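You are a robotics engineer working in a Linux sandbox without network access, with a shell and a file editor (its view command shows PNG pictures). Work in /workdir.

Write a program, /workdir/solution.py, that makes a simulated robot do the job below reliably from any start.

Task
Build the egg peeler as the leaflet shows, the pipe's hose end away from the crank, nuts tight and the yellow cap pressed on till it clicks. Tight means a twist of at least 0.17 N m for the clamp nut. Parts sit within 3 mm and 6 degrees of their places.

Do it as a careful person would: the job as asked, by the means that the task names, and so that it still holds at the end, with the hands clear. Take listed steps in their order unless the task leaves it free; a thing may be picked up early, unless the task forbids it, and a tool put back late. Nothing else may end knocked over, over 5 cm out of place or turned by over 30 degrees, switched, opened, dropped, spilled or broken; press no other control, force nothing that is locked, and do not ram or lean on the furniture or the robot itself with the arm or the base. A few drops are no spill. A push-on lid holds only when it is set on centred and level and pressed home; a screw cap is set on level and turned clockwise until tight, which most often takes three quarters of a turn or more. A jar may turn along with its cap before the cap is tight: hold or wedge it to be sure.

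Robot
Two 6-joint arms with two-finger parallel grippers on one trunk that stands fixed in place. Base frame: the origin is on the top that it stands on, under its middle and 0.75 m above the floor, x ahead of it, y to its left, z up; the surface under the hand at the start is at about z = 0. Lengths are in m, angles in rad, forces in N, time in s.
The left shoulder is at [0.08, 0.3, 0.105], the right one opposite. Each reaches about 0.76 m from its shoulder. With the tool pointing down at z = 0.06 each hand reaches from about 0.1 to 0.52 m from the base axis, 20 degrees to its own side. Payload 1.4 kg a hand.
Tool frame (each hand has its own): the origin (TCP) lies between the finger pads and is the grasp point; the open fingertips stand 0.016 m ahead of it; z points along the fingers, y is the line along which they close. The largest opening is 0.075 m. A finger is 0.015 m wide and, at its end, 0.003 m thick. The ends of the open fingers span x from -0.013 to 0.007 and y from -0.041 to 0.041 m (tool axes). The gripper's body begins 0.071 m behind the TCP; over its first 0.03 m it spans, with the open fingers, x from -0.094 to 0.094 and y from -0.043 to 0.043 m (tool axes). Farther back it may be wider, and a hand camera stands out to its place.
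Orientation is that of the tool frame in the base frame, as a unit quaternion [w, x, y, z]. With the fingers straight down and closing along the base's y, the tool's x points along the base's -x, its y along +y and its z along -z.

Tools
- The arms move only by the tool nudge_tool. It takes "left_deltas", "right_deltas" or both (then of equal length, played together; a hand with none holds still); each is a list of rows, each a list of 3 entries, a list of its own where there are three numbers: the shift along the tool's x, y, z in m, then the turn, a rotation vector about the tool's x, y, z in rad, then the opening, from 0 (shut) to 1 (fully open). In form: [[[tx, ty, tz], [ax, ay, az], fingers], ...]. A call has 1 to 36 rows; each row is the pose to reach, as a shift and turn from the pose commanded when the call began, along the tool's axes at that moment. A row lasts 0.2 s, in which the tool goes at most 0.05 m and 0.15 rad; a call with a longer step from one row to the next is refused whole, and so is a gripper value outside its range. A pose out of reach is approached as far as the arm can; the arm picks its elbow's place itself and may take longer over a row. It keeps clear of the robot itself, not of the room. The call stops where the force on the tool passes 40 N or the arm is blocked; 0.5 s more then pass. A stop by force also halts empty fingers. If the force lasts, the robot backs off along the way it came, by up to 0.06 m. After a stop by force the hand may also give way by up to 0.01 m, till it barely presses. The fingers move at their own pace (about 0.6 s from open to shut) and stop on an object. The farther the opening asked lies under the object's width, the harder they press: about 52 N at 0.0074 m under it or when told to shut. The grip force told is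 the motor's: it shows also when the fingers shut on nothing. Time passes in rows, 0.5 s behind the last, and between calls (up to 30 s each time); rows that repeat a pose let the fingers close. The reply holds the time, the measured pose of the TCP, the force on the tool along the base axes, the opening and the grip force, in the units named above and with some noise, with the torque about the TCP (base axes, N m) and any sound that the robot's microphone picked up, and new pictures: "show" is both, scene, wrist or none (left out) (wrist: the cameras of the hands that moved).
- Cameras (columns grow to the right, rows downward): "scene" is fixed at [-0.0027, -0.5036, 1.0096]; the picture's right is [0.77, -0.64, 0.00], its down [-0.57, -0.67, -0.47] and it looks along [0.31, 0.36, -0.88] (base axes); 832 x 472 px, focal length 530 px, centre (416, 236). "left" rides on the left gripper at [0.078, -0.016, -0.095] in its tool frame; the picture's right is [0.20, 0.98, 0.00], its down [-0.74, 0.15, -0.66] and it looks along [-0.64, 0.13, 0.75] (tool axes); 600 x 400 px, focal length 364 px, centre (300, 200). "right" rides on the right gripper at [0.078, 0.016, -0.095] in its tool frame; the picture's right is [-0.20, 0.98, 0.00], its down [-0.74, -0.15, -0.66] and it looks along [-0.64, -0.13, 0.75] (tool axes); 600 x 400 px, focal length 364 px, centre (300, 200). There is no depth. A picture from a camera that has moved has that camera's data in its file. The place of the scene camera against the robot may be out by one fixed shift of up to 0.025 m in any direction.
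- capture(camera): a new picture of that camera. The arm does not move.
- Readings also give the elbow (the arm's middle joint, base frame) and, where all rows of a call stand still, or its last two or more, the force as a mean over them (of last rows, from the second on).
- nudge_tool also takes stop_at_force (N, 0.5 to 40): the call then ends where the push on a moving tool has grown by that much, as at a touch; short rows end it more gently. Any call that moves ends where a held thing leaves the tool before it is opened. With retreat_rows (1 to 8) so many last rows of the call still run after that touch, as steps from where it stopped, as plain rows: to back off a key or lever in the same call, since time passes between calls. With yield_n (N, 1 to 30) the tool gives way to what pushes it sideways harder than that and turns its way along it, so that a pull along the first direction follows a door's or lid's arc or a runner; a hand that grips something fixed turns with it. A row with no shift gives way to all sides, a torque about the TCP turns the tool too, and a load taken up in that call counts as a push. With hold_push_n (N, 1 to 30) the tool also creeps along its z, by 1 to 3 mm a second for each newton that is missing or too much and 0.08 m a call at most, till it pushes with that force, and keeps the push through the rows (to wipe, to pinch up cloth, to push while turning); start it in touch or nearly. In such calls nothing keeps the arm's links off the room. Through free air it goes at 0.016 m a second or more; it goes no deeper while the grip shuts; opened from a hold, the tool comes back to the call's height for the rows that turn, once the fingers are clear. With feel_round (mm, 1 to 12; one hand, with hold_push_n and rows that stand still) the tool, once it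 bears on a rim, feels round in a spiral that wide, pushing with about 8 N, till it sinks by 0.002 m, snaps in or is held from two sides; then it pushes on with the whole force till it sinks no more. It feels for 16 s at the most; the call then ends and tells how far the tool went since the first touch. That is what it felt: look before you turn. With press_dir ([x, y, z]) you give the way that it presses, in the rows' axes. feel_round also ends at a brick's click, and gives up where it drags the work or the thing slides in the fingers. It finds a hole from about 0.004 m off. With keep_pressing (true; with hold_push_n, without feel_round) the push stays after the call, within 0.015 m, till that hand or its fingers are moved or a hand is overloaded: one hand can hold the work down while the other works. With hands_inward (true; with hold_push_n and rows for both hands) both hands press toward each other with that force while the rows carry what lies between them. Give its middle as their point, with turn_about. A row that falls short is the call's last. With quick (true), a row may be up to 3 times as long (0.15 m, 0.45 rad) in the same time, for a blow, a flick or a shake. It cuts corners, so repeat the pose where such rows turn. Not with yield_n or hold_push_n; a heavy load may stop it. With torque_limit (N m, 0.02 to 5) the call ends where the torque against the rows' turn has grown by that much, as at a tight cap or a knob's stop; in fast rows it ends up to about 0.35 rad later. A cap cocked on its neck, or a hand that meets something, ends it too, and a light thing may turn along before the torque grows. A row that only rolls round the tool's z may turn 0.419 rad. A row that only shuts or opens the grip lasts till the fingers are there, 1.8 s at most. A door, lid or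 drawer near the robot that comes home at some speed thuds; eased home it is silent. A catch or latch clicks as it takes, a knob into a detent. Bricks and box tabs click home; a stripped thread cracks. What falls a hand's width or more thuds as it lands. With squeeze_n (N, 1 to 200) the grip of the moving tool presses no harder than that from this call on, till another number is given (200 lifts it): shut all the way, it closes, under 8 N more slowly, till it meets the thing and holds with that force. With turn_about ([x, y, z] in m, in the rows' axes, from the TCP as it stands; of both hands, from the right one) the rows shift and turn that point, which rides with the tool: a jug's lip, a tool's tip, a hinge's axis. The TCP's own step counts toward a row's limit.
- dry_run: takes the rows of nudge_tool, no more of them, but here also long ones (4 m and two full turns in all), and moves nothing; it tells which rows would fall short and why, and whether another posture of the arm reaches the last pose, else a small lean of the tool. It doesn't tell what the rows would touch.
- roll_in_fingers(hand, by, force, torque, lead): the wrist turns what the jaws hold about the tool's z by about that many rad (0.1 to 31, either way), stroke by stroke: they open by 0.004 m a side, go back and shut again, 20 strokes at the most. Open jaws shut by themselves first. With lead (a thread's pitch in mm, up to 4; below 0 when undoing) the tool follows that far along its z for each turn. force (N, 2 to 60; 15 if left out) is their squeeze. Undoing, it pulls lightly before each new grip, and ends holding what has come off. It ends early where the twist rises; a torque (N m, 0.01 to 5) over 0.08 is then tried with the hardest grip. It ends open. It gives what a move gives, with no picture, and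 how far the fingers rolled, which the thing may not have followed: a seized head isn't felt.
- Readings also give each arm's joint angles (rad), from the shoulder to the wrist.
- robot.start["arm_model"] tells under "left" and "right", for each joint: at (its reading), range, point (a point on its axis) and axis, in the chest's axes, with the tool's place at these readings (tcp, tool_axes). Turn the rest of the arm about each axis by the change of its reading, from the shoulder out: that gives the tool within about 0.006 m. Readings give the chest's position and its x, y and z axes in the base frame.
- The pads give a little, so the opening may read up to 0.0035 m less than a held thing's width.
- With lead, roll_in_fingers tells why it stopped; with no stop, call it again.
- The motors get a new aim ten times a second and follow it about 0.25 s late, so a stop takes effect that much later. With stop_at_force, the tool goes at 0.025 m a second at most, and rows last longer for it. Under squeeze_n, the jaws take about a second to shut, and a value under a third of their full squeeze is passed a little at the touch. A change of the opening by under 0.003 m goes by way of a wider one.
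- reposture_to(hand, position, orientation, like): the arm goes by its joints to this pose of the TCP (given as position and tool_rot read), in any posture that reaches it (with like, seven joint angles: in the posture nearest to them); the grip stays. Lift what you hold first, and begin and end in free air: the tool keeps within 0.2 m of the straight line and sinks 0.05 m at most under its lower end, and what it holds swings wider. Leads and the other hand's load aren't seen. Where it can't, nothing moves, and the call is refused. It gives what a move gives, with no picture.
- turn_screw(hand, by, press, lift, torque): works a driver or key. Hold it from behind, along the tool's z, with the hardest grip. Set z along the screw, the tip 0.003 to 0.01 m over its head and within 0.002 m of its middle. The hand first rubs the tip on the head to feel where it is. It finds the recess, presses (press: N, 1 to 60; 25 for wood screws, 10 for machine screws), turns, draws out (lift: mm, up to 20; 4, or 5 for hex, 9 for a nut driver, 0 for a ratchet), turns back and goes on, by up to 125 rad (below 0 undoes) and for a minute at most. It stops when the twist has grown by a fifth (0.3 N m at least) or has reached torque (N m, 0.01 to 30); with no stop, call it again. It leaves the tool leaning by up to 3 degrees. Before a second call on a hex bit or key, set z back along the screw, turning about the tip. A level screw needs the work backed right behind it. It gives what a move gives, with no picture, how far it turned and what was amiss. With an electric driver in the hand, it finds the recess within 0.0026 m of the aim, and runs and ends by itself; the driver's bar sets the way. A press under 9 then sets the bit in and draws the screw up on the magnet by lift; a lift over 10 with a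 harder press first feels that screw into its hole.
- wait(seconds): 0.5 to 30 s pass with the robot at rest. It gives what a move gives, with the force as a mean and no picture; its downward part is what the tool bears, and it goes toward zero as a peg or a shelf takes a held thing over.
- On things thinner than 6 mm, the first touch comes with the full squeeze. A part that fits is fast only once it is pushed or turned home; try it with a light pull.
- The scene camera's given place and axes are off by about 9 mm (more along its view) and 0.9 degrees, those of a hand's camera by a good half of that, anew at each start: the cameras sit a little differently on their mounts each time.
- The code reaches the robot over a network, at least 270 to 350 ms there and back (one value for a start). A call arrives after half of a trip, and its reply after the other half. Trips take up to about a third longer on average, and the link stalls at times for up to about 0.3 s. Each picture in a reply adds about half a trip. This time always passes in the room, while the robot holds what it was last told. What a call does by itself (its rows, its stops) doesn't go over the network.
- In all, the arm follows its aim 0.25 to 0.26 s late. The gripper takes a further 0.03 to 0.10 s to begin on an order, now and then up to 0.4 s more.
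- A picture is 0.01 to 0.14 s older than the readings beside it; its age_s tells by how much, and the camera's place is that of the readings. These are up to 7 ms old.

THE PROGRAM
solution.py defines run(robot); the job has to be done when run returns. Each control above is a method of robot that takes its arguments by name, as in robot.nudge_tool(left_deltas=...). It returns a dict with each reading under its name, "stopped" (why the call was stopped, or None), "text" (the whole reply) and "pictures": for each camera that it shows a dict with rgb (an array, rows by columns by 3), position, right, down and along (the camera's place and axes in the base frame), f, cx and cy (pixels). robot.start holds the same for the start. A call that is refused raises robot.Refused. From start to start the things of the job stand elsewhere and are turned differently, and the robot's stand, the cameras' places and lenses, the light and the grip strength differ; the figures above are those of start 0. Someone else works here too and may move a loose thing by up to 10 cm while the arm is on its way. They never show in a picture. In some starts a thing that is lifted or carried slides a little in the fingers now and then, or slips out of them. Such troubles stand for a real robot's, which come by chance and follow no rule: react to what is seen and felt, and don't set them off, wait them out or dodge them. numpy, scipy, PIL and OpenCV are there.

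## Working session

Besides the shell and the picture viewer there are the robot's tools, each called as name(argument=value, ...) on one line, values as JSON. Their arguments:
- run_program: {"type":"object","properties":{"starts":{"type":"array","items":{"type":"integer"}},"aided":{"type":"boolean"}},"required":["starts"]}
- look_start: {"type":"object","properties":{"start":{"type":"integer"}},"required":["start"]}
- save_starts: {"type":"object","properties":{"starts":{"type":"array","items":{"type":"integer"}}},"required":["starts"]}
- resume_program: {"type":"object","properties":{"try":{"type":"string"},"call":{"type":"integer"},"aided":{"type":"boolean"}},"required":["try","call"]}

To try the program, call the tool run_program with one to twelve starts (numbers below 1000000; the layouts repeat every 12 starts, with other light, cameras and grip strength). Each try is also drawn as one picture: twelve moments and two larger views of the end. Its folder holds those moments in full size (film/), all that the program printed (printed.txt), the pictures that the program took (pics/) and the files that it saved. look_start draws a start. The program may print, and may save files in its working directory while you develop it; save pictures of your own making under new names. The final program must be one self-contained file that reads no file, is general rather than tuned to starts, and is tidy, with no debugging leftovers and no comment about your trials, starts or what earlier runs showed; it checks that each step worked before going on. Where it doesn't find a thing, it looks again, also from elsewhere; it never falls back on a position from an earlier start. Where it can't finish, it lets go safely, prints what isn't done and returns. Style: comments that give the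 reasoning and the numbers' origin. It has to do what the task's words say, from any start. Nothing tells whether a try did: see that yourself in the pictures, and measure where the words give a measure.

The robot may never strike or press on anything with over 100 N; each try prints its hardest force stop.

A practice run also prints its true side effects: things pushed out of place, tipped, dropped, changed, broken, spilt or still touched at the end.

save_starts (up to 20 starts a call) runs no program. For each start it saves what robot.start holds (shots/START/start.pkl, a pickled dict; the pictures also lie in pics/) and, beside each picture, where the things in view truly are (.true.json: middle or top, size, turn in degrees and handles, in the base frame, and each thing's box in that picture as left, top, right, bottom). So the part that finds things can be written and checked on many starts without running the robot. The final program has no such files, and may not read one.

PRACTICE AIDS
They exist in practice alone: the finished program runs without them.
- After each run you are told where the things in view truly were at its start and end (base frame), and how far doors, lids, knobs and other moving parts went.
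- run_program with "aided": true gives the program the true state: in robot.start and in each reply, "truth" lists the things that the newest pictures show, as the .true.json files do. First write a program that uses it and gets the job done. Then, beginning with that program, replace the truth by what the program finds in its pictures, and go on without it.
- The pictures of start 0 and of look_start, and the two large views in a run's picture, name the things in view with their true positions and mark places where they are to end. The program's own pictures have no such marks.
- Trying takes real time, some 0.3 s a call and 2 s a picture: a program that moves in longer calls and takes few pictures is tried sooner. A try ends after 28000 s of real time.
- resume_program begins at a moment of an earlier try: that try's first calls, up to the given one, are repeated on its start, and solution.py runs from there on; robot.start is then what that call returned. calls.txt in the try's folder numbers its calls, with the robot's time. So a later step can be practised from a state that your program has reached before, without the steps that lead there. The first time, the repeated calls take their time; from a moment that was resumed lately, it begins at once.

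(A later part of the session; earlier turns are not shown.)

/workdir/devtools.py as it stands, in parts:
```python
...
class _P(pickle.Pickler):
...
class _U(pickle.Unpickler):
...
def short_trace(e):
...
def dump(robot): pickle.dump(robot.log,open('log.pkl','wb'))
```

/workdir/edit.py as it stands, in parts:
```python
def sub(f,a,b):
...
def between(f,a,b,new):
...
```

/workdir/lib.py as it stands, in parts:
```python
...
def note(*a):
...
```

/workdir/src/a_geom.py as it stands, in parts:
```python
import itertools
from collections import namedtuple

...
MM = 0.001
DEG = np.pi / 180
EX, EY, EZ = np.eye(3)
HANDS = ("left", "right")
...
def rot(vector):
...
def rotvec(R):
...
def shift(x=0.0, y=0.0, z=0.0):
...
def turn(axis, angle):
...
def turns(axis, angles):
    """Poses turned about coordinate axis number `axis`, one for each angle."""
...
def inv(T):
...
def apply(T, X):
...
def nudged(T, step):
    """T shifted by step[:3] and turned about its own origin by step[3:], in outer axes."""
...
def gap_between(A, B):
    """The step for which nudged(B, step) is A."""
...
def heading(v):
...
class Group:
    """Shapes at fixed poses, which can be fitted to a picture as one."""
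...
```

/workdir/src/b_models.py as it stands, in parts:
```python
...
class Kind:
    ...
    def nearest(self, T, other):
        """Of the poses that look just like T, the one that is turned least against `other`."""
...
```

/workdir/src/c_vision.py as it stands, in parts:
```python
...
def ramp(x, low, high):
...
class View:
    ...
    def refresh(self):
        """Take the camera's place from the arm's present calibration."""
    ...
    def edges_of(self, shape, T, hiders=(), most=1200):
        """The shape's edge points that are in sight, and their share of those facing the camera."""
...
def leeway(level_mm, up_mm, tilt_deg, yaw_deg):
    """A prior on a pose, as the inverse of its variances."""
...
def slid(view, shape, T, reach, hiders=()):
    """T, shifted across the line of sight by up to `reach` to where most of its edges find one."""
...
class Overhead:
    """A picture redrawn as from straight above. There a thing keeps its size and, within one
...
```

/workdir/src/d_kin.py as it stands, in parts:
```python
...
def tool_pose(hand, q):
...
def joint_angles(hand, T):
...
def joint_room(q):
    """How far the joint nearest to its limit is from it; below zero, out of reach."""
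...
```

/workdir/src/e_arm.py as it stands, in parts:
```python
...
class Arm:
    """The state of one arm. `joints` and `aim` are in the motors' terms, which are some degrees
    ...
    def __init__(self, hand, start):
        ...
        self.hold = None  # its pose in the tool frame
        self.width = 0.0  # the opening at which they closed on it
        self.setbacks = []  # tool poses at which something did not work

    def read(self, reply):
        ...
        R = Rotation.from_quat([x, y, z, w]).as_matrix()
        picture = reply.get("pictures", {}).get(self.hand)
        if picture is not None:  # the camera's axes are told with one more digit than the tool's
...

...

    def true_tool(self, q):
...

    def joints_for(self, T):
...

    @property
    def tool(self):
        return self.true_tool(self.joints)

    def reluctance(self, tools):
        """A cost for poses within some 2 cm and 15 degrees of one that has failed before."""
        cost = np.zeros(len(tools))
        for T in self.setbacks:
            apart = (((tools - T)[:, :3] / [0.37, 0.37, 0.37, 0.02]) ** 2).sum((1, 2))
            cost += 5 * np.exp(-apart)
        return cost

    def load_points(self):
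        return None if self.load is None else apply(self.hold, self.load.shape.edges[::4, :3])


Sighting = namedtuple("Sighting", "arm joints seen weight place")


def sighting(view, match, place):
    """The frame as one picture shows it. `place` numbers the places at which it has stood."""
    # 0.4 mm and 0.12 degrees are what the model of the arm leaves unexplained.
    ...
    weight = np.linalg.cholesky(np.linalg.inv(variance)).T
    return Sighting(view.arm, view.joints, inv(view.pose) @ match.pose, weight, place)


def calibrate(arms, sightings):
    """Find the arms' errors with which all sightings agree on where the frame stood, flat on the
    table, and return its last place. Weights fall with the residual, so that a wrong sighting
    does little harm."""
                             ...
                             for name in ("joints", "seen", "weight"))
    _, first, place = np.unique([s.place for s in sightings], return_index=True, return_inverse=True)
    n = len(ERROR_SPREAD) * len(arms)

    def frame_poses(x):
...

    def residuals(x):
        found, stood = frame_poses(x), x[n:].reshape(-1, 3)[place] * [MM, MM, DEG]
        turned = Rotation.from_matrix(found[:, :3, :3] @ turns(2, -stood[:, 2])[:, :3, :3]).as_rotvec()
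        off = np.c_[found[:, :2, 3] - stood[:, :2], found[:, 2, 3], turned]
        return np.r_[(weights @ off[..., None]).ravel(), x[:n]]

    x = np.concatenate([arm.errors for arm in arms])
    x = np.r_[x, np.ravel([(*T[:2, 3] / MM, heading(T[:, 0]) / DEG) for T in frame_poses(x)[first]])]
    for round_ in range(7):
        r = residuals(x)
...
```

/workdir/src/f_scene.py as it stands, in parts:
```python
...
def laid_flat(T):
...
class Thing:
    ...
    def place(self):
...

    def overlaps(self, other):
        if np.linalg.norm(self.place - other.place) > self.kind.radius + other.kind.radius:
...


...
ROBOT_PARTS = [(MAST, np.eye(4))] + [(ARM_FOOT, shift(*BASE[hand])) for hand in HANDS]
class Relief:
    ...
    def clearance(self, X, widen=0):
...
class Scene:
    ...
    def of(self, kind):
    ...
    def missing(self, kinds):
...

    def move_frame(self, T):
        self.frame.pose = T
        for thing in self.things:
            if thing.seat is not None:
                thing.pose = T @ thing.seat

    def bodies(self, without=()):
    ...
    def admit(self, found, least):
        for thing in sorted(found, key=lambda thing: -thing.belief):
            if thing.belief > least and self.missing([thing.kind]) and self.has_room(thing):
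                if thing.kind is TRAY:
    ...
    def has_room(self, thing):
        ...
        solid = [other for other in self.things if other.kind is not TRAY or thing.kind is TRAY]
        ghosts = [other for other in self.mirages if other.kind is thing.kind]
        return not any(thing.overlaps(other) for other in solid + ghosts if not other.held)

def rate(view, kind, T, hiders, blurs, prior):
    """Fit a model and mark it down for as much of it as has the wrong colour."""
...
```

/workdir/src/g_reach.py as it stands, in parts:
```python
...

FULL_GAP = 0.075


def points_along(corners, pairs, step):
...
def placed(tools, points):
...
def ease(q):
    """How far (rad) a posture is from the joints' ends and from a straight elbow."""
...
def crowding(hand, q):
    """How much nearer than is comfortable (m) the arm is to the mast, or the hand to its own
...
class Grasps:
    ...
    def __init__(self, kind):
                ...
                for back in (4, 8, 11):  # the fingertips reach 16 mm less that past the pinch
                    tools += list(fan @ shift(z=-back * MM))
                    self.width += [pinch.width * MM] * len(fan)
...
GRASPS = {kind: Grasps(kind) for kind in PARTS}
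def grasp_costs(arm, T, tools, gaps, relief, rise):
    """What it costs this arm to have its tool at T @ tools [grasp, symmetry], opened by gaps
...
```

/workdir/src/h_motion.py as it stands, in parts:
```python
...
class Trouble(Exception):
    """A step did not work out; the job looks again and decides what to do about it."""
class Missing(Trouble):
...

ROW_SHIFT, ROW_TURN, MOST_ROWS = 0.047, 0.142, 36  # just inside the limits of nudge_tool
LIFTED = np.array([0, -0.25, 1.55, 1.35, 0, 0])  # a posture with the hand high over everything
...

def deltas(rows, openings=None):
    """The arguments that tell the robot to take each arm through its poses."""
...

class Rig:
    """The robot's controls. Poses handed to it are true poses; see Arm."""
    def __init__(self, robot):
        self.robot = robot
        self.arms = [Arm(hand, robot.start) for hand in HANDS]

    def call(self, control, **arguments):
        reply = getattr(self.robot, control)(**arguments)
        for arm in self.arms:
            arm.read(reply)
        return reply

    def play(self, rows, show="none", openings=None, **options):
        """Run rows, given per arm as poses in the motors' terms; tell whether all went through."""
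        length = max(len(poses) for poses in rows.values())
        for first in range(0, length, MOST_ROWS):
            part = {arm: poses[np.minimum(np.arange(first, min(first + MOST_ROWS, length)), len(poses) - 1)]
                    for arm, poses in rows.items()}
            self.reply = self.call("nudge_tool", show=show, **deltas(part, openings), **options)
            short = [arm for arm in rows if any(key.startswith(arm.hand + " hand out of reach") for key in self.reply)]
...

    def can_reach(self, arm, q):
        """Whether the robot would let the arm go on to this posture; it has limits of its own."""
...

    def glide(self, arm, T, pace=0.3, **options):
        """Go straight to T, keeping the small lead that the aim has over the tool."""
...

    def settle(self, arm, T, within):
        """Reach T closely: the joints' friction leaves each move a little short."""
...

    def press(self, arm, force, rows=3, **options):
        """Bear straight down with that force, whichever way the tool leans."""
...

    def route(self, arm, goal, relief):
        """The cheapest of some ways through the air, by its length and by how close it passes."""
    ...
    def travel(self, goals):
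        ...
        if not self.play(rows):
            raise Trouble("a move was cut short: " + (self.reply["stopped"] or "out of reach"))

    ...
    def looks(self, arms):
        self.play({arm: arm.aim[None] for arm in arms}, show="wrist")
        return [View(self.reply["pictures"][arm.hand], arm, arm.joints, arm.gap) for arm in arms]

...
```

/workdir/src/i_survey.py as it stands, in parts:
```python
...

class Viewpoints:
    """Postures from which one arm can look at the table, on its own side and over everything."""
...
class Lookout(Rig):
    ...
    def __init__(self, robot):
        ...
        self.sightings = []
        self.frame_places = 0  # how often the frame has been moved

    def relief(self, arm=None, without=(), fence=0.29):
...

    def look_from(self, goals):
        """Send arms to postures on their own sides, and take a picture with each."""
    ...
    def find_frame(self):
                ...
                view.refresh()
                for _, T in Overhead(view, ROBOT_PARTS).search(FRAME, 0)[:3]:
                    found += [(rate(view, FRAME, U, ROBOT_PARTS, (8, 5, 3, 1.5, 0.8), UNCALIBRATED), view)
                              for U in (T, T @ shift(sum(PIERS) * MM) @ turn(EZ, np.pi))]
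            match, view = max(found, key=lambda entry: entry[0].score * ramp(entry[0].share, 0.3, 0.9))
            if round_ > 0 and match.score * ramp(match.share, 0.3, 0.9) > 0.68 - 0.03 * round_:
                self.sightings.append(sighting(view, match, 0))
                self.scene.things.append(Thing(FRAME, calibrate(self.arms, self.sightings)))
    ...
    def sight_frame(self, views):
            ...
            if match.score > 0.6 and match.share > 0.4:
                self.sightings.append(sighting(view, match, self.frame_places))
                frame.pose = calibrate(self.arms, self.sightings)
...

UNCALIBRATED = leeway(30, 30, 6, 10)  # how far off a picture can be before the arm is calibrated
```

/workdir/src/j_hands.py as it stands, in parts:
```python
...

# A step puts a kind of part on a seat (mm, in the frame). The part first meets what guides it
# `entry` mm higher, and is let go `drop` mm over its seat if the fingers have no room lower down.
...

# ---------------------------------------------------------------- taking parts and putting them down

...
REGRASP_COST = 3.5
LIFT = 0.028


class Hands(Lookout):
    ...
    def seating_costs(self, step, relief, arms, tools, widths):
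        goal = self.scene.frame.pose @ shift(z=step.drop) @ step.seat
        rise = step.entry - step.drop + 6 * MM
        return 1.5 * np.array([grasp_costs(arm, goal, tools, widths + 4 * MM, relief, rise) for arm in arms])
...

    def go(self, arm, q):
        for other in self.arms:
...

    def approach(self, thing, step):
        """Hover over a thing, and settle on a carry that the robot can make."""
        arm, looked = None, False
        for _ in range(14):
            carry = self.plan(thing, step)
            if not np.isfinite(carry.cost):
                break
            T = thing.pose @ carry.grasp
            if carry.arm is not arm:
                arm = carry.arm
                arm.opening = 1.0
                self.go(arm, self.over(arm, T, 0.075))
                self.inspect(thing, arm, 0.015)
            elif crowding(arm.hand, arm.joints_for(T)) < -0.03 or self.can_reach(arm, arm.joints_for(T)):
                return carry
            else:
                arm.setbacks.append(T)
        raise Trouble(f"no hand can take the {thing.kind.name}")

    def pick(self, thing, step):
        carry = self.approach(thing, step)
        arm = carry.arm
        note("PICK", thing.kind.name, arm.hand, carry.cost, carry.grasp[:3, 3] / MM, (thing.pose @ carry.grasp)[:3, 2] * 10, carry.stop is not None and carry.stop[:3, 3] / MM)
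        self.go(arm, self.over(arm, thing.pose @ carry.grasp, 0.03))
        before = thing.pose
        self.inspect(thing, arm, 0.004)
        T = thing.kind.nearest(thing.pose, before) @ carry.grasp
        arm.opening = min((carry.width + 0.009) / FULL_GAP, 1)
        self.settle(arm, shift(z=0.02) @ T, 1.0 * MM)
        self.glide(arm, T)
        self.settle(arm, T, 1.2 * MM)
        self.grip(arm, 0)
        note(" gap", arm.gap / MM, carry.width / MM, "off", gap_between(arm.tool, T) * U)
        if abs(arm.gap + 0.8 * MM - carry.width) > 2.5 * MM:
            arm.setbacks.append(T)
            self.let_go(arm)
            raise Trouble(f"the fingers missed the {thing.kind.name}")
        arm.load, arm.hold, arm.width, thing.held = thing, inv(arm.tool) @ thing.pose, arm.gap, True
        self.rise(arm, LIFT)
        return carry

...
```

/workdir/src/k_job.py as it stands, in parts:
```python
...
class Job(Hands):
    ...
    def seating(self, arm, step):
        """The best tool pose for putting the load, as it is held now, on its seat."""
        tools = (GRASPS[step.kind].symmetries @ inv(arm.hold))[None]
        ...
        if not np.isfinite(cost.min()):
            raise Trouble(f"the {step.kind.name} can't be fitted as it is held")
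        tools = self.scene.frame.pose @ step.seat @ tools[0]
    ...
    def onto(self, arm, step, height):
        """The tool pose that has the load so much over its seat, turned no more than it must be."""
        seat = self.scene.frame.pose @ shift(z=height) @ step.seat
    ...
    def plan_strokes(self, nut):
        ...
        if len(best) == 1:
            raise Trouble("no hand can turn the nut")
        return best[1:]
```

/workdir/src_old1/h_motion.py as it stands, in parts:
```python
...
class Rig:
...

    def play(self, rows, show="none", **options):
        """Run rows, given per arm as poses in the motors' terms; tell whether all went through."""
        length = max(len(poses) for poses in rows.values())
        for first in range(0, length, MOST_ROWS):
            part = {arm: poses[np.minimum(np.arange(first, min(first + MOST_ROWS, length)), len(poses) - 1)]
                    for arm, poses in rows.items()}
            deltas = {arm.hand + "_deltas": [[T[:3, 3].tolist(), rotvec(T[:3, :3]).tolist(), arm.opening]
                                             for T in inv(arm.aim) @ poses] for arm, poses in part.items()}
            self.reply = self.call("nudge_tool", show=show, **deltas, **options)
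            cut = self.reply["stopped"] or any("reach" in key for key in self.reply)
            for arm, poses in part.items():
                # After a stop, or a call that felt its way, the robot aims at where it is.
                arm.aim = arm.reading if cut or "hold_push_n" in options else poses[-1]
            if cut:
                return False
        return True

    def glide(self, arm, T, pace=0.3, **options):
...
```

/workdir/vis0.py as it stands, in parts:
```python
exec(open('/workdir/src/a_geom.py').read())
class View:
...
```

View /workdir/v/a.png

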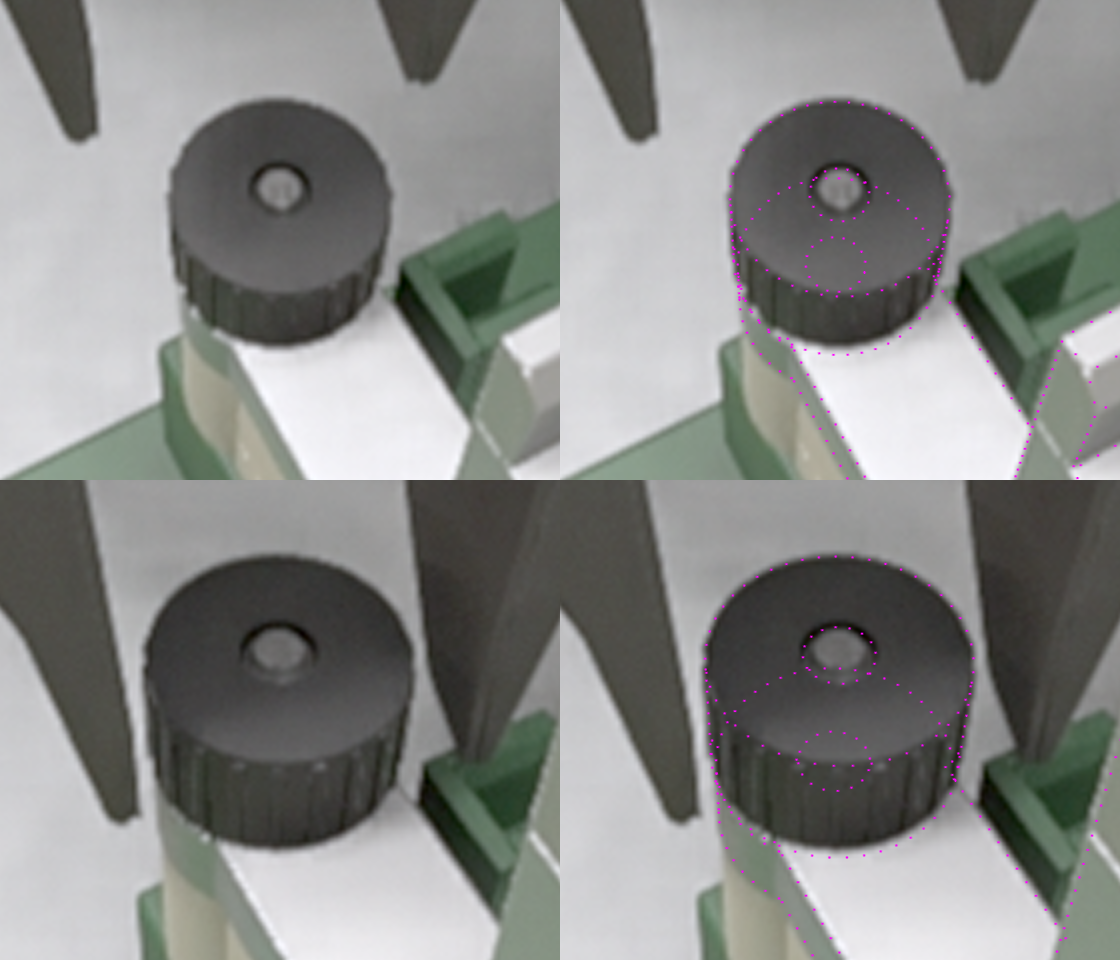

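```bash
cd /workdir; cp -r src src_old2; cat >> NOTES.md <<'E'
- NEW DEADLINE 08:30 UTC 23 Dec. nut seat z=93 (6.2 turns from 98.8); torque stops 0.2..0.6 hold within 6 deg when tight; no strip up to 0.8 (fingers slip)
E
python - <<'E'
from edit import *
# ---- motion
sub('h_motion.py','''        self.arms = [Arm(hand, robot.start) for hand in HANDS]

    def call(self, control, **arguments):
        reply = getattr(self.robot, control)(**arguments)
        for arm in self.arms:
            arm.read(reply)
        return reply
''','''        self.arms = [Arm(hand, robot.start) for hand in HANDS]
        self.stopped = ""  # why the last move was cut short
        self.heard = ""  # the sounds since this was last emptied

    def nudge(self, **arguments):
        try:
            reply = self.robot.nudge_tool(**arguments)
        except self.robot.Refused as refusal:
            raise Trouble(f"a move was refused: {refusal}") from None
        for arm in self.arms:
            arm.read(reply)
        self.pictures = reply.get("pictures")
        self.heard += reply.get("heard") or ""
        return reply
''')
between('h_motion.py','    def play(','    def can_reach','''    def play(self, rows, show="none", **options):
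        """Run rows, given per arm as poses in the motors' terms; tell whether all went through."""
        length = max(len(poses) for poses in rows.values())
        for first in range(0, length, MOST_ROWS):
            part = {arm: poses[np.minimum(np.arange(first, min(first + MOST_ROWS, length)), len(poses) - 1)]
                    for arm, poses in rows.items()}
            reply = self.nudge(show=show, **deltas(part), **options)
            short = [arm for arm in rows if any(key.startswith(arm.hand + " hand out of reach") for key in reply)]
            self.stopped = reply["stopped"] or "out of reach" * bool(short)
            for arm, poses in part.items():
                # After a stop or a shortfall the robot aims at where it is.
                arm.aim = arm.reading if reply["stopped"] or arm in short else poses[-1]
            if self.stopped:
                return False
        return True

''')
between('h_motion.py','def deltas(','class Rig','''def deltas(rows):
    """The arguments that tell the robot to take each arm through its poses."""
    return {arm.hand + "_deltas": [[T[:3, 3].tolist(), rotvec(T[:3, :3]).tolist(), arm.opening]
                                   for T in inv(arm.aim) @ poses] for arm, poses in rows.items()}


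''')
between('h_motion.py','    def glide(','    def settle','''    def led(self, arm, tools):
        """Postures for a path that begins at the tool. The aim keeps its lead over the tool,
        which is what bears the load and overcomes the joints' friction."""
        path = arm.joints_for(tools)
        if joint_room(path[1:]).min() < -0.02:
            arm.setbacks.append(tools[-1])
            raise Trouble("a pose is out of reach")
        return path + joint_angles(arm.hand, arm.aim) - path[0]

    def glide(self, arm, T, pace=0.3, **options):
        return self.play({arm: paced(arm.hand, self.led(arm, straight(arm.tool, T)), pace)}, **options)

    def relax(self, arm):
        """Bring the aim back to the hand, so that it presses on nothing."""
        self.play({arm: paced(arm.hand, np.array([joint_angles(arm.hand, arm.aim), arm.joints]), 0.3)})

''')
between('h_motion.py','    def press(','    def route','')
sub('h_motion.py','''raise Trouble("a move was cut short: " + (self.reply["stopped"] or "out of reach"))''','''for arm, (q, _) in goals.items():
                arm.setbacks.append(arm.true_tool(q))
            raise Trouble("a move was cut short: " + self.stopped)''')
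sub('h_motion.py','self.reply["pictures"][arm.hand]','self.pictures[arm.hand]')
# ---- arm
sub('e_arm.py','''        self.width = 0.0  # the opening at which they closed on it
''','''        self.width = 0.0  # the opening at which they closed on it
        self.taken_at = None  # and the tool's pose at that time
''')
sub('e_arm.py','''    def load_points(self):''','''    @property
    def grips(self):
        """Whether shut fingers have anything between them; the thinnest part is 3.8 mm."""
        return self.gap > 1.2 * MM

    def load_points(self):''')
sub('e_arm.py','''Sighting = namedtuple("Sighting", "arm joints seen weight place")


def sighting(view, match, place):
    """The frame as one picture shows it. `place` numbers the places at which it has stood."""''','''Sighting = namedtuple("Sighting", "arm joints seen weight")


def sighting(view, match):
    """The frame as one picture shows it."""''')
sub('e_arm.py','match.pose, weight, place)','match.pose, weight)')
sub('e_arm.py','''on where the frame stood, flat on the
    table, and return its last place.''','''on where the frame stands, flat on the
    table, and return that place.''')
sub('e_arm.py','''    _, first, place = np.unique([s.place for s in sightings], return_index=True, return_inverse=True)
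''','')
sub('e_arm.py','''        found, stood = frame_poses(x), x[n:].reshape(-1, 3)[place] * [MM, MM, DEG]
        turned = Rotation.from_matrix(found[:, :3, :3] @ turns(2, -stood[:, 2])[:, :3, :3]).as_rotvec()
        off = np.c_[found[:, :2, 3] - stood[:, :2], found[:, 2, 3], turned]
''','''        found = frame_poses(x)
        off = np.c_[found[:, :3, 3] - [*x[n:n + 2] * MM, 0], rotvec(found[:, :3, :3] @ rot(-EZ * x[-1] * DEG))]
''')
sub('e_arm.py','''    x = np.r_[x, np.ravel([(*T[:2, 3] / MM, heading(T[:, 0]) / DEG) for T in frame_poses(x)[first]])]
''','''    first = frame_poses(x)[0]
    x = np.r_[x, first[:2, 3] / MM, heading(first[:, 0]) / DEG]
''')
sub('i_survey.py','''        self.frame_places = 0  # how often the frame has been moved
''','')
sub('i_survey.py','sighting(view, match, 0)','sighting(view, match)')
sub('i_survey.py','sighting(view, match, self.frame_places)','sighting(view, match)')
sub('i_survey.py','''                for _, T in Overhead(view, ROBOT_PARTS).search(FRAME, 0)[:3]:
                    found += [(rate(view, FRAME, U, ROBOT_PARTS, (8, 5, 3, 1.5, 0.8), UNCALIBRATED), view)
                              for U in (T, T @ shift(sum(PIERS) * MM) @ turn(EZ, np.pi))]
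''','''                found += [(rate(view, FRAME, T, ROBOT_PARTS, (8, 5, 3, 1.5, 0.8), UNCALIBRATED), view)
                          for T in rough_frames(view)]
''')
sub('i_survey.py','''class Viewpoints:''','''def rough_frames(view):
    """Poses that the frame may have in a picture; its two piers look alike from either end."""
    found = [T for _, T in Overhead(view, ROBOT_PARTS).search(FRAME, 0)[:3]]
    return found + [T @ shift(sum(PIERS) * MM) @ turn(EZ, np.pi) for T in found]


def around(places, spread):
    """Weights for CELLS: high near the places, and a little everywhere."""
    apart = np.linalg.norm(CELLS[:, None, :2] - np.array(places)[:, :2], axis=2).min(1)
    return np.exp(-0.5 * (apart / spread) ** 2) + 0.012


class Viewpoints:''')
sub('i_survey.py','''    def look_from(self, goals):''','''    def park(self, arms):
        for arm in arms:
            if np.abs(arm.joints - PARKED[arm.hand]).max() > 0.1:
                self.travel({arm: (PARKED[arm.hand], self.relief())})

    def go(self, arm, q):
        self.park([other for other in self.arms if other is not arm])
        self.travel({arm: (q, self.relief(arm))})

    def look_from(self, goals):''')
sub('i_survey.py','''

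UNCALIBRATED =''','''
    def seek(self, kind, places):
        """Search for what is missing of one kind, at first around some places."""
        self.park(self.arms)
        for arm in self.arms:
            arm.opening = 1.0
        unseen = around(places, 0.06) if len(places) else np.ones(len(CELLS))
        self.search([kind], unseen, self.look_at(unseen, self.arms) + self.look_at(unseen, self.arms))

    def fit_frame(self, view, known, starts=()):
        """The frame with all that is on it, as one more picture shows it. `known` is the inverse
        variance of its pose so far; the new one is returned."""
        frame = self.scene.frame
        hiders = self.scene.hiders(view, frame.pose, FRAME.radius, [frame] + self.scene.fitted) + view.arm.held(view)
        matches = [fit(view, self.scene.assembly(), T, known, (5, 3, 1.5, 0.8), hiders) for T in (frame.pose, *starts)]
        match = max(matches, key=lambda match: match.score + 0.05 * (match is matches[0]))
        note("  frame", match.score, match.share, gap_between(match.pose, frame.pose) * U)
        if match.score < 0.33 and match.share > 0.15:
            raise Missing(frame)
        self.scene.move_frame(match.pose)
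        return np.linalg.inv(np.linalg.inv(match.certainty + known) + np.linalg.inv(leeway(0.3, 0.3, 0.1, 0.1)))

    def place_frame(self, view):
        """The same for a first picture from another posture, in which the arm's errors differ."""
        start = slid(view, self.scene.assembly(), self.scene.frame.pose, 0.012, view.arm.held(view))
        return self.fit_frame(view, leeway(1.5, 1, 0.3, 0.4), [start])

    def seek_frame(self):
        self.park(self.arms)
        frame, whole = self.scene.frame, self.scene.assembly()
        unseen = around(apply(frame.pose, FRAME.shape.body), 0.03)
        for _ in range(6):
            found = [fit(view, whole, T, leeway(25, 1.5, 0.4, 8), (8, 5, 3, 1.5, 0.8), ROBOT_PARTS)
                     for view in self.look_at(unseen, [arm for arm in self.arms if not arm.load])
                     for T in [frame.pose] + rough_frames(view)]
            match = max(found, key=lambda match: match.score * ramp(match.share, 0.3, 0.7))
            note("  seek frame", match.score, match.share, gap_between(match.pose, frame.pose) * U)
            if match.score * ramp(match.share, 0.3, 0.7) > 0.48:
                return self.scene.move_frame(laid_flat(match.pose))
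        raise Missing(frame)


UNCALIBRATED =''')
sub('e_arm.py','''    def load_points(self):''','''    def held(self, view):
        """The load as something that hides part of a view."""
        return [(self.load.shape, view.tool @ self.hold)] if self.load else []

    def load_points(self):''')
# ---- scene
sub('f_scene.py','''    def move_frame(self, T):
        self.frame.pose = T
        for thing in self.things:
            if thing.seat is not None:
                thing.pose = T @ thing.seat
''','''    @property
    def fitted(self):
        return [thing for thing in self.things if thing.seat is not None]

    def loose(self, kind):
        return [thing for thing in self.of(kind) if thing.seat is None]

    def assembly(self):
        return Group([(FRAME.shape, np.eye(4))] + [(thing.shape, thing.seat) for thing in self.fitted])

    def move_frame(self, T):
        self.frame.pose = T
        for thing in self.fitted:
            thing.pose = T @ thing.seat
''')
sub('f_scene.py','''            if thing.belief > least and self.missing([thing.kind]) and self.has_room(thing):''','''            doubt = 0.13 * sum(other.kind is thing.kind and thing.overlaps(other) for other in self.mirages)
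            if thing.belief > least + doubt and self.missing([thing.kind]) and self.has_room(thing):''')
sub('f_scene.py','''        ghosts = [other for other in self.mirages if other.kind is thing.kind]
        return not any(thing.overlaps(other) for other in solid + ghosts if not other.held)''','''        return not any(thing.overlaps(other) for other in solid if not other.held)''')
# ---- grasps: pinch a little behind the pads' front edge
sub('g_reach.py','''                    tools += list(fan @ shift(z=-back * MM))''','''                    tools += list(fan @ shift(PAD_MIDDLE, 0, -back * MM))''')
sub('g_reach.py','''FULL_GAP = 0.075
''','''FULL_GAP = 0.075
PAD_MIDDLE = 2 * MM  # near their tips, the middle of the pads lies so far along the tool's -x
''')
# ---- hands
between('j_hands.py','# A step puts a kind','# ---------------------------------------------------------------- taking','''class Step:
    """A kind of part goes on a seat (mm, in the frame). It first meets what guides it `entry` mm
    higher, and is let go at `release`; by its own weight it comes to lie at `rest`."""

    def __init__(self, kind, place, entry, release=0, rest=0):
        self.kind, self.seat = kind, shift(*np.array(place) * MM)
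        self.entry, self.release, self.rest = entry * MM, release * MM, rest * MM


MIDDLE = sum(PIERS) / 2
STAGES = [[Step(PAN, (MIDDLE, 0, 30), 66)],
          [Step(BLOCK, (x, 0, 63), 50) for x in PIERS],
          [Step(DRIVE, (MIDDLE, -ROLLER_Y, 62.5), 18)],
          [Step(IDLER, (MIDDLE, ROLLER_Y, 62.5), 18, 11)],  # no finger fits between the rollers
          [Step(CLAMP, (x, 0, 96), 24) for x in PIERS],
          [Step(NUT, (x, y * STUD_Y, 93), 14, 6, 6) for x in PIERS for y in BOTH],  # it rests on the thread
          [Step(GUARD, (MIDDLE, y * GUARD_Y, 81.3), 22) for y in BOTH],
          [Step(SPACER, (*SPINDLE_XY, 61), 58)],
          [Step(WHEEL, (*SPINDLE_XY, 84), 32)],
          [Step(CAP, (*SPINDLE_XY, 104), 10, 2.3, 2.3)],  # it rests on its catch
          [Step(PIPE, (MIDDLE, 0, 132), 14)]]


''')
sub('j_hands.py','''shift(z=step.drop) @ step.seat
        rise = step.entry - step.drop + 6 * MM''','''shift(z=step.release) @ step.seat
        rise = step.entry - step.release + 6 * MM''')
between('j_hands.py','    def go(self','    def over','')
between('j_hands.py','    def approach(',None,'''    def approach(self, thing, step):
        """Hover over a thing, and settle on a carry that the robot can make."""
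        arm = None
        for _ in range(14):
            carry = self.plan(thing, step)
            if not np.isfinite(carry.cost):
                break
            T = thing.pose @ carry.grasp
            if carry.arm is not arm:
                arm = carry.arm
                arm.opening = 1.0
                self.go(arm, self.over(arm, T, 0.075))
                self.inspect(thing, arm, 0.015)
            elif crowding(arm.hand, arm.joints_for(T)) < -0.03 or self.can_reach(arm, arm.joints_for(T)):
                return carry
            else:
                arm.setbacks.append(T)
        raise Awkward(thing)

    def pick(self, thing, step):
        carry = self.approach(thing, step)
        arm = carry.arm
        note("PICK", thing.kind.name, arm.hand, carry.cost, thing.place / MM, carry.grasp[:3, 3] / MM, (thing.pose @ carry.grasp)[:3, 2] * 10, carry.stop is not None and carry.stop[:3, 3] / MM)
        self.go(arm, self.over(arm, thing.pose @ carry.grasp, 0.03))
        before = thing.pose
        self.inspect(thing, arm, 0.004)
        thing.pose = thing.kind.nearest(thing.pose, before)
        T = thing.pose @ carry.grasp
        arm.opening = min((carry.width + 0.009) / FULL_GAP, 1)
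        self.settle(arm, shift(z=0.02) @ T, 1.0 * MM)
        self.glide(arm, T)
        self.settle(arm, T, 1.2 * MM)
        self.grip(arm, 0)
        note(" gap", arm.gap / MM, carry.width / MM, "off", gap_between(arm.tool, T) * U)
        if not (arm.grips and -2 * MM < carry.width - arm.gap < 4 * MM):  # the pads give by up to 3.5 mm
            arm.setbacks.append(T)
            self.let_go(arm)
            raise Trouble(f"the fingers missed the {thing.kind.name}")
        arm.load, arm.hold, arm.width, arm.taken_at = thing, inv(arm.tool) @ thing.pose, arm.gap, arm.tool
        thing.held = True
        self.lift_clear(arm)
        return carry

    def lift_clear(self, arm):
        """Go straight up till the hand and its load are off all pegs, studs and slots."""
        sunk = -clearance(self.relief(), arm.tool[None], arm.gap, 2, arm.load_points())[0]
        self.rise(arm, np.clip(sunk + 0.012, 0.028, 0.09))

    def let_go(self, arm):
        """Open a little and go up."""
        self.relax(arm)
        self.grip(arm, arm.gap + 0.006)
        if arm.load:
            arm.load.pose, arm.load.held, arm.load = arm.tool @ arm.hold, False, None
        self.rise(arm, 0.04)

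    def fit_load(self, view):
        """Find the held part in the picture. The pads centre it and set it square to them, but
        it may have slid down between them, and pivoted about the line on which they close."""
        arm = view.arm
        if not arm.grips:
            raise Trouble(f"the {arm.load.kind.name} has slipped out")
        axes = np.kron(np.eye(2), view.tool[:3, :3])
        prior = axes @ np.diag(1 / np.r_[np.array([3, 0.4, 2]) * MM, np.array([1.5, 4, 1.5]) * DEG] ** 2) @ axes.T
        hiders = self.scene.hiders(view, view.tool @ arm.hold, arm.load.kind.radius, self.scene.of(TRAY))
        down = -view.tool[2, :3] * [1, 0, 1]
        best = None
        for drop, pivot in itertools.product(np.arange(0, 31, 5) * MM, np.array([0, -8, 8, -18, 18]) * DEG):
            T = view.tool @ turn(EY, pivot) @ shift(*drop * down) @ arm.hold
            match = fit(view, arm.load.shape, T, prior, (9, 6, 4, 2.5, 1.5, 0.8), hiders)
            if best is None or match.score * ramp(match.share, 0.05, 0.2) > best.score + 0.05:
                best = match
            if best.score > 0.55:
                break
        hold = arm.load.kind.nearest(inv(view.tool) @ best.pose, arm.hold)
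        note("  load", best.score, best.share, gap_between(hold, arm.hold) * U)
        if best.score > 0.3:
            arm.hold = hold

    def set_down(self, arm, stop):
        """Stand the load on the table: at that stop, or else where it suits the way it is held."""
        thing, relief = arm.load, self.relief()
        for height in (0.05, 0.014):
            T = self.cheapest(arm, [stop], relief)
            if T is None:
                T = self.cheapest(arm, self.stops(thing.kind, relief), relief)
            if T is None:
                return self.put_back(arm)
            stop = T @ arm.hold
            self.go(arm, self.over(arm, T, height))
            self.fit_load(self.look(arm))
        T = thing.kind.nearest(stop, arm.tool @ arm.hold) @ inv(arm.hold)
        self.settle(arm, shift(z=8 * MM) @ T, 1.0 * MM)
        self.glide(arm, shift(z=-2.5 * MM) @ T, 0.15, stop_at_force=8)
        note("SET", thing.kind.name, stop[:3, 3] / MM, gap_between(arm.tool, T) * U, self.stopped[:60])
        self.let_go(arm)
        thing.pose = stop

    def put_back(self, arm):
        """Lower a load that sits askew in the fingers where it came from, till it touches."""
        note("PUT BACK")
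        self.go(arm, self.over(arm, arm.taken_at, 0.06))
        self.glide(arm, arm.taken_at, 0.15, stop_at_force=6)
        self.let_go(arm)

    def cheapest(self, arm, places, relief):
        """The best tool pose that has the load at one of the places, if there is any."""
        tools = (GRASPS[arm.load.kind].symmetries @ inv(arm.hold))[None]
        options = [(cost, T @ tool) for T in places for cost, tool in
                   zip(grasp_costs(arm, T, tools, np.array([arm.width + 6 * MM]), relief, 0.015)[0], tools[0])]
        cost, T = min(options, key=lambda option: option[0], default=(np.inf, None))
        return T if np.isfinite(cost) else None
''')
sub('j_hands.py','LIFT = 0.028\n','')
sub('h_motion.py','''ROW_SHIFT, ROW_TURN''','''class Awkward(Trouble):
    """No grasp has been found that gets a thing to its seat."""

    def __init__(self, thing):
        super().__init__(f"no hand can take the {thing.kind.name}")
        self.thing = thing


ROW_SHIFT, ROW_TURN''')
sub('a_geom.py','import itertools\n','import copy\nimport itertools\n')
E
cat > src/k_fit.py <<'E'


# ---------------------------------------------------------------- fitting parts to the frame

class Fitter(Hands):

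    def seat_pose(self, step, height):
        return self.scene.frame.pose @ shift(z=height) @ step.seat

    def seating(self, arm, step):
        """The best tool pose for putting the load, as it is held now, on its seat."""
        tools = (GRASPS[step.kind].symmetries @ inv(arm.hold))[None]
        cost = self.seating_costs(step, self.relief(), [arm], tools, np.array([arm.width]))[0, 0]
        if not np.isfinite(cost.min()):
            raise Trouble(f"the {step.kind.name} can't be fitted as it is held")
        tools = self.seat_pose(step, 0) @ tools[0]
        return tools[np.argmin(cost + 0.5 * np.linalg.norm(tools[:, :3, :3] - arm.tool[:3, :3], axis=(1, 2)))]

    def onto(self, arm, step, height):
        """The tool pose that has the load so much over its seat, turned no more than it must be."""
        return step.kind.nearest(self.seat_pose(step, height), arm.tool @ arm.hold) @ inv(arm.hold)

    def off_seat(self, step, T, height):
        """How far a part at T is from being so much over its seat: a shift and a turn."""
        return gap_between(T, step.kind.nearest(self.seat_pose(step, height), T))

    def clear_view(self, view):
        """That view if it shows enough of the frame past the load, else one from a little aside."""
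        arm, whole, relief = view.arm, self.scene.assembly(), self.relief(view.arm)

        def worth(q):
            imagined = copy.copy(view)
            imagined.joints = q
            imagined.refresh()
            return min(imagined.edges_of(whole, self.scene.frame.pose, arm.held(imagined), 300)[1], 0.4)

        if worth(view.joints) > 0.22:
            return view
        options = [(0.0, view.joints)]
        for far, angle in itertools.product((0.05, 0.09, 0.14), np.arange(0, 360, 45) * DEG):
            q = self.over(arm, shift(far * np.cos(angle), far * np.sin(angle)) @ view.tool, 0.015)
            if ease(q) > 0.03 and crowding(arm.hand, q) < -0.01 \
                    and clearance(relief, arm.true_tool(q[None]), arm.gap, 6, arm.load_points()) > 0.012:
                options.append((worth(q) - 1.5 * far, q))
        self.go(arm, max(options, key=lambda option: option[0])[1])
        return self.look(arm)

    def bring(self, arm, step):
        """Carry the load to just over its seat; tell how well the frame's place is known there."""
        self.go(arm, self.over(arm, shift(z=step.entry) @ self.seating(arm, step), 0.035))
        view = self.look(arm)
        self.fit_load(view)
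        known = self.place_frame(self.clear_view(view))
        self.go(arm, arm.joints_for(shift(z=step.entry + 6 * MM) @ self.seating(arm, step)))
        return known

    def line_up(self, arm, step, known):
        """Hold the load 3 mm over its entry, within the 0.4 to 0.9 mm of play that the parts have."""
        for _ in range(5):
            self.settle(arm, self.onto(arm, step, step.entry + 3 * MM), 0.4 * MM)
            view = self.look(arm)
            self.fit_load(view)
            known = self.fit_frame(view, known)
            off = self.off_seat(step, arm.tool @ arm.hold, step.entry + 3 * MM)
            note("  off", off * U)
            if np.linalg.norm(off[:2]) < 0.55 * MM and np.linalg.norm(off[3:]) < 0.6 * DEG and abs(off[2]) < 2 * MM:
                break
        return known

    def lower(self, arm, step):
        """Lower the load till something bears it, and see whether it is down and square."""
        beyond = 3 * MM * (step.release == step.rest)
        self.glide(arm, self.onto(arm, step, step.release - beyond), 0.15, stop_at_force=8)
        note(" down", self.off_seat(step, arm.tool @ arm.hold, step.release) * U, arm.force, self.stopped[:60])
        self.fit_load(self.look(arm))
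        off = self.off_seat(step, arm.tool @ arm.hold, step.release)
        return np.linalg.norm(off[:2]) < 2.5 * MM and off[2] < 2.5 * MM and np.linalg.norm(off[3:]) < 3 * DEG

    def wriggle(self, arm, step, radius):
        """Rub a load that has caught round in a spiral, pushing with about 4 N (the arm gives by
        1 mm a newton), and turn it to and fro by as much as moves its ends that far."""
        self.relax(arm)
        middle = self.onto(arm, step, self.off_seat(step, arm.tool @ arm.hold, 0)[2] - 4 * MM) @ arm.hold
        share, angle = np.sin(np.linspace(0.2, 3, 34)), np.arange(34) * 0.7
        twist = 0.5 * radius / max(step.kind.radius, 0.05) * np.sin(0.37 * angle)
        path = [nudged(middle, s * np.array([radius * np.cos(a), radius * np.sin(a), 0, 0, 0, t])) @ inv(arm.hold)
                for s, a, t in zip(share, angle, twist)]
        self.play({arm: tool_pose(arm.hand, self.led(arm, np.array([arm.tool] + path)))})
        note(" wriggled", self.off_seat(step, arm.tool @ arm.hold, step.release) * U, arm.force, self.stopped[:60])

    def insert(self, arm, step):
        known = self.bring(arm, step)
        for radius in (2 * MM, 3 * MM, 4 * MM):
            known = self.line_up(arm, step, known)
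            if self.lower(arm, step):
                return
            self.wriggle(arm, step, radius)
            if self.lower(arm, step):
                return
            self.relax(arm)
            height = self.off_seat(step, arm.tool @ arm.hold, 0)[2]
            self.glide(arm, shift(z=step.entry + 5 * MM - height) @ arm.tool)
            known = self.bring(arm, step)
        raise Trouble(f"the {step.kind.name} does not go onto its seat")

    def see_on_seat(self, view, thing, step):
        """Find a part that has been let go at its seat, or has stuck on the way down to it."""
        hiders = self.scene.hiders(view, self.seat_pose(step, 0), thing.kind.radius, [thing] + self.scene.of(TRAY))
        best = None
        for height in [step.rest, *np.arange(0, step.entry + 5 * MM, 5 * MM)]:
            match = rate(view, thing.kind, self.seat_pose(step, height), hiders, (5, 3, 1.5, 0.8), leeway(1, 3, 2, 2))
            if best is None or match.score > best.score + 0.08:
                best = match
            if best.score > 0.6:
                break
        note(" seated", thing.kind.name, best.score, best.share, self.off_seat(step, best.pose, step.rest) * U)
        return best

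    def check_seat(self, arm, thing, step):
        """Count a part as fitted if it is seen within the task's 3 mm and well within 6 degrees."""
        thing.pose = self.seat_pose(step, step.rest)
        for _ in range(2):
            view = self.look(arm)
            self.place_frame(view)
            match = self.see_on_seat(view, thing, step)
            off = self.off_seat(step, match.pose, step.rest)
            if match.score > 0.33 and np.linalg.norm(off[:3]) < 3 * MM and np.linalg.norm(off[3:]) < 4 * DEG:
                thing.seat, thing.pose = shift(z=step.rest) @ step.seat, self.seat_pose(step, step.rest)
                return
            self.rise(arm, 0.03)
        if match.score < 0.33:
            raise Missing(thing)
        thing.pose = match.pose
        raise Trouble(f"the {thing.kind.name} is not down on its seat")

    def plan_strokes(self, nut, step):
        """The arm, and the tool poses over the nut's seat, of the longest easy clockwise stroke.
        They are 2.5 mm high, so that the pads cover the nut all along its 6 mm of thread."""
        grasps, relief = GRASPS[NUT], self.relief(None, [nut])
        tools = shift(z=2.5 * MM) @ grasps.tools[:, 23::-1]
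        best = (0,)
        for arm in self.arms:
            cost = grasp_costs(arm, self.seat_pose(step, 0), tools, grasps.width + 6 * MM, relief, 0.018)
            cost = np.tile(cost + grasps.cost[:, None], 2)
            for n in range(3, 11):
                worst = sliding_window_view(cost, n, axis=1).max(-1)
                k, first = np.unravel_index(worst.argmin(), worst.shape)
                worth = (n - 1) / (3 + worst[k, first])
                if worth > best[0]:
                    best = worth, arm, tools[k, np.arange(first, first + n) % 24]
        if len(best) == 1:
            raise Trouble("no hand can turn the nut")
        return best[1:]

    def stroke(self, arm, tools):
        """Turn the nut through these poses or till it resists, open and go back; tell how far
        it went, and whether its twist stopped it."""
        self.settle(arm, tools[0], 1.8 * MM)
        start, path = arm.tool, arm.joints_for(tools)
        path += joint_angles(arm.hand, arm.aim) - arm.joints
        rows = np.linspace(0, len(path) - 1, int(strides(tools).sum() / 0.93) + 2)
        ahead = [np.interp(rows, np.arange(len(path)), angles) for angles in path.T]
        self.grip(arm, 0) if False else None
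        arm.opening = 0.0
        self.play({arm: np.array([arm.aim, *tool_pose(arm.hand, np.transpose(ahead))[1:]])}, torque_limit=NUT_TWIST)
        turned, stopped = -gap_between(arm.tool, start)[5], self.stopped
        note("   stroke", turned / DEG, gap_between(arm.tool, start)[:3] / MM, arm.gap / MM, arm.torque[2], stopped[:70])
        if not arm.grips or (stopped and "torque" not in stopped):
            raise Trouble("the fingers came off the nut")
        arm.opening = NUT_OPENING / FULL_GAP
        back = path[max(int(turned / (15 * DEG) - 0.5), 0)::-1]
        self.play({arm: np.array([arm.aim, *paced(arm.hand, np.r_[[joint_angles(arm.hand, arm.aim)], back], 2.4)])},
                  quick=True)
        return turned, bool(stopped)

    def tighten(self, nut, step):
        arm, tools = self.plan_strokes(nut, step)
        note("TURN", arm.hand, len(tools) * 15 - 15, (self.seat_pose(step, 0) @ tools[0])[:3, 2] * 10, tools[0][:3, 3] / MM)
        arm.opening = NUT_OPENING / FULL_GAP
        self.go(arm, self.over(arm, self.seat_pose(step, 0) @ tools[len(tools) // 2], 0.03))
        self.place_frame(self.look(arm))
        tools = self.seat_pose(step, 0) @ tools
        self.go(arm, arm.joints_for(shift(z=0.02) @ tools[0]))
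        self.glide(arm, tools[0])
        total, held_fast = 0.0, 0
        while held_fast < 2:  # the second stroke in a row that the twist stops has to stop at once
            if total > 11 * 2 * np.pi or (QUICK and total > QUICK):
                if QUICK:
                    return self.rise(arm, 0.04)
                raise Trouble("the nut turns without getting tight")
            turned, resisted = self.stroke(arm, tools)
            total += turned + 5 * DEG
            held_fast = resisted * (held_fast + 1 if turned < 20 * DEG else 1)
        self.rise(arm, 0.04)
        view = self.look(arm)
        self.place_frame(view)
        match = self.see_on_seat(view, nut, step)
        note("TIGHT", total / 2 / np.pi)
        if match.score < 0.33 or self.off_seat(step, match.pose, 0)[2] > 2.5 * MM:
            raise Trouble("the nut resists before it is down")

    def press_home(self, cap, step):
        """Press on the middle of the cap with the shut fingers, 3 N more each time, till it clicks."""
        grasps, relief = GRASPS[CAP], self.relief()
        tips = FINGER[1].corners[:2] * [1, 0, 1]
        tools = grasps.tools[:, :24].copy()
        lowest = tips[(tools[..., 2, :3] @ tips.T).argmin(-1)]
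        tools[..., :3, 3] = [0, 0, 5 * MM] - (tools[..., :3, :3] @ lowest[..., None])[..., 0]
        above = self.seat_pose(step, step.rest + 6 * MM)
        costs = np.array([grasp_costs(arm, above, tools, 0 * grasps.width, relief, 0.015)
                          + 0.2 * np.linalg.norm(above[:3, :3] @ tools[..., :3, :3] - arm.tool[:3, :3], axis=(2, 3))
                          for arm in self.arms])
        if not np.isfinite(costs.min()):
            raise Trouble("no hand can press the cap")
        a, k, spin = np.unravel_index(costs.argmin(), costs.shape)
        arm = self.arms[a]
        arm.opening = 0.0
        self.go(arm, self.over(arm, above @ tools[k, spin], 0.02))
        self.place_frame(self.look(arm))
        self.settle(arm, self.seat_pose(step, step.rest + 3 * MM) @ tools[k, spin], 0.8 * MM)
        for _ in range(14):
            if "snap" in self.heard or "click" in self.heard or not self.glide(arm, shift(z=-3 * MM) @ arm.tool):
                break
            note("  press", arm.force, gap_between(arm.tool, self.seat_pose(step, 0) @ tools[k, spin]) * U, self.heard)
        self.relax(arm)
        self.rise(arm, 0.04)
        if "snap" not in self.heard and "click" not in self.heard:
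            raise Trouble("the cap has not clicked")


NUT_OPENING = 0.029  # 3 mm to spare on each side of a nut
NUT_TWIST = 0.32  # the task's 0.17 N m, and up to 0.1 N m that the wrist's friction adds to the reading
QUICK = 0
E
sed -i '/if False else None/d' src/k_fit.py
rm src/k_job.py; cat > src/l_job.py <<'E'


# ---------------------------------------------------------------- the job

class Job(Fitter):

    def __init__(self, robot):
        super().__init__(robot)
        self.placed = {}  # the part that is on each step's seat
        self.done = set()

    def choose(self, steps):
        """Of the parts and seats that are left of one stage, the pair to begin with."""
        kind = steps[0].kind
        if not self.scene.loose(kind):
            self.seek(kind, [])
        things = self.scene.loose(kind)
        if not things:
            raise Trouble(f"no {kind.name} is to be seen")
        if len(things) == len(steps) == 1:
            return things[0], steps[0]
        costs = np.minimum([[self.plan(thing, step, False).cost for step in steps] for thing in things], 15)
        i, j = min(zip(*linear_sum_assignment(costs)), key=lambda pair: costs[pair])
        return things[i], steps[j]

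    def advance(self, steps):
        """Do one of these steps, or bring a part nearer to its seat."""
        step = next((step for step in steps if step in self.placed), None)
        if step is None:
            thing, step = self.choose(steps)
            carry = self.pick(thing, step)
            if carry.stop is not None:
                return self.set_down(carry.arm, carry.stop)
            self.heard = ""
            self.insert(carry.arm, step)
            self.let_go(carry.arm)
            self.check_seat(carry.arm, thing, step)
            self.placed[step] = thing
        thing = self.placed[step]
        if step.kind is NUT:
            self.tighten(thing, step)
        elif step.kind is CAP:
            self.press_home(thing, step)
        thing.seat, thing.pose = step.seat, self.seat_pose(step, 0)
        self.done.add(step)

    def free_hands(self):
        """Take each hand off whatever it is at. A load that has slipped out is returned, with the
        way that it was carried."""
        lost = []
        for arm in self.arms:
            if arm.load and not arm.grips:
                lost.append((arm.load, np.linspace(arm.load.place, (arm.tool @ arm.hold)[:3, 3], 8)))
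                arm.load = None
            if not arm.load and arm.opening == 0:
                self.let_go(arm)
            elif clearance(self.relief(), arm.tool[None], arm.gap, 4, arm.load_points()) < 0.012:
                self.relax(arm)
                self.lift_clear(arm)
        return lost

    def recover(self, trouble):
        """Get back to empty hands and a true picture of the table."""
        lost = self.free_hands()
        thing = getattr(trouble, "thing", None)
        if thing is self.scene.frame:
            self.seek_frame()
        elif thing is not None and thing in self.scene.things:
            lost.append((thing, [thing.place]))
            if isinstance(trouble, Missing):
                self.scene.mirages.append(thing)
        for thing, _ in lost:
            self.scene.things.remove(thing)
        for arm in self.arms:
            if arm.load:
                self.fit_load(self.look(arm))
                self.set_down(arm, arm.load.pose)
        for thing, places in lost:
            self.seek(thing.kind, places)

    def build(self, steps):
        """Do one stage of the leaflet, taking up again whatever goes wrong."""
        trouble = None
        for _ in range(8 + 4 * len(steps)):
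            try:
                if trouble:
                    self.recover(trouble)
                    trouble = None
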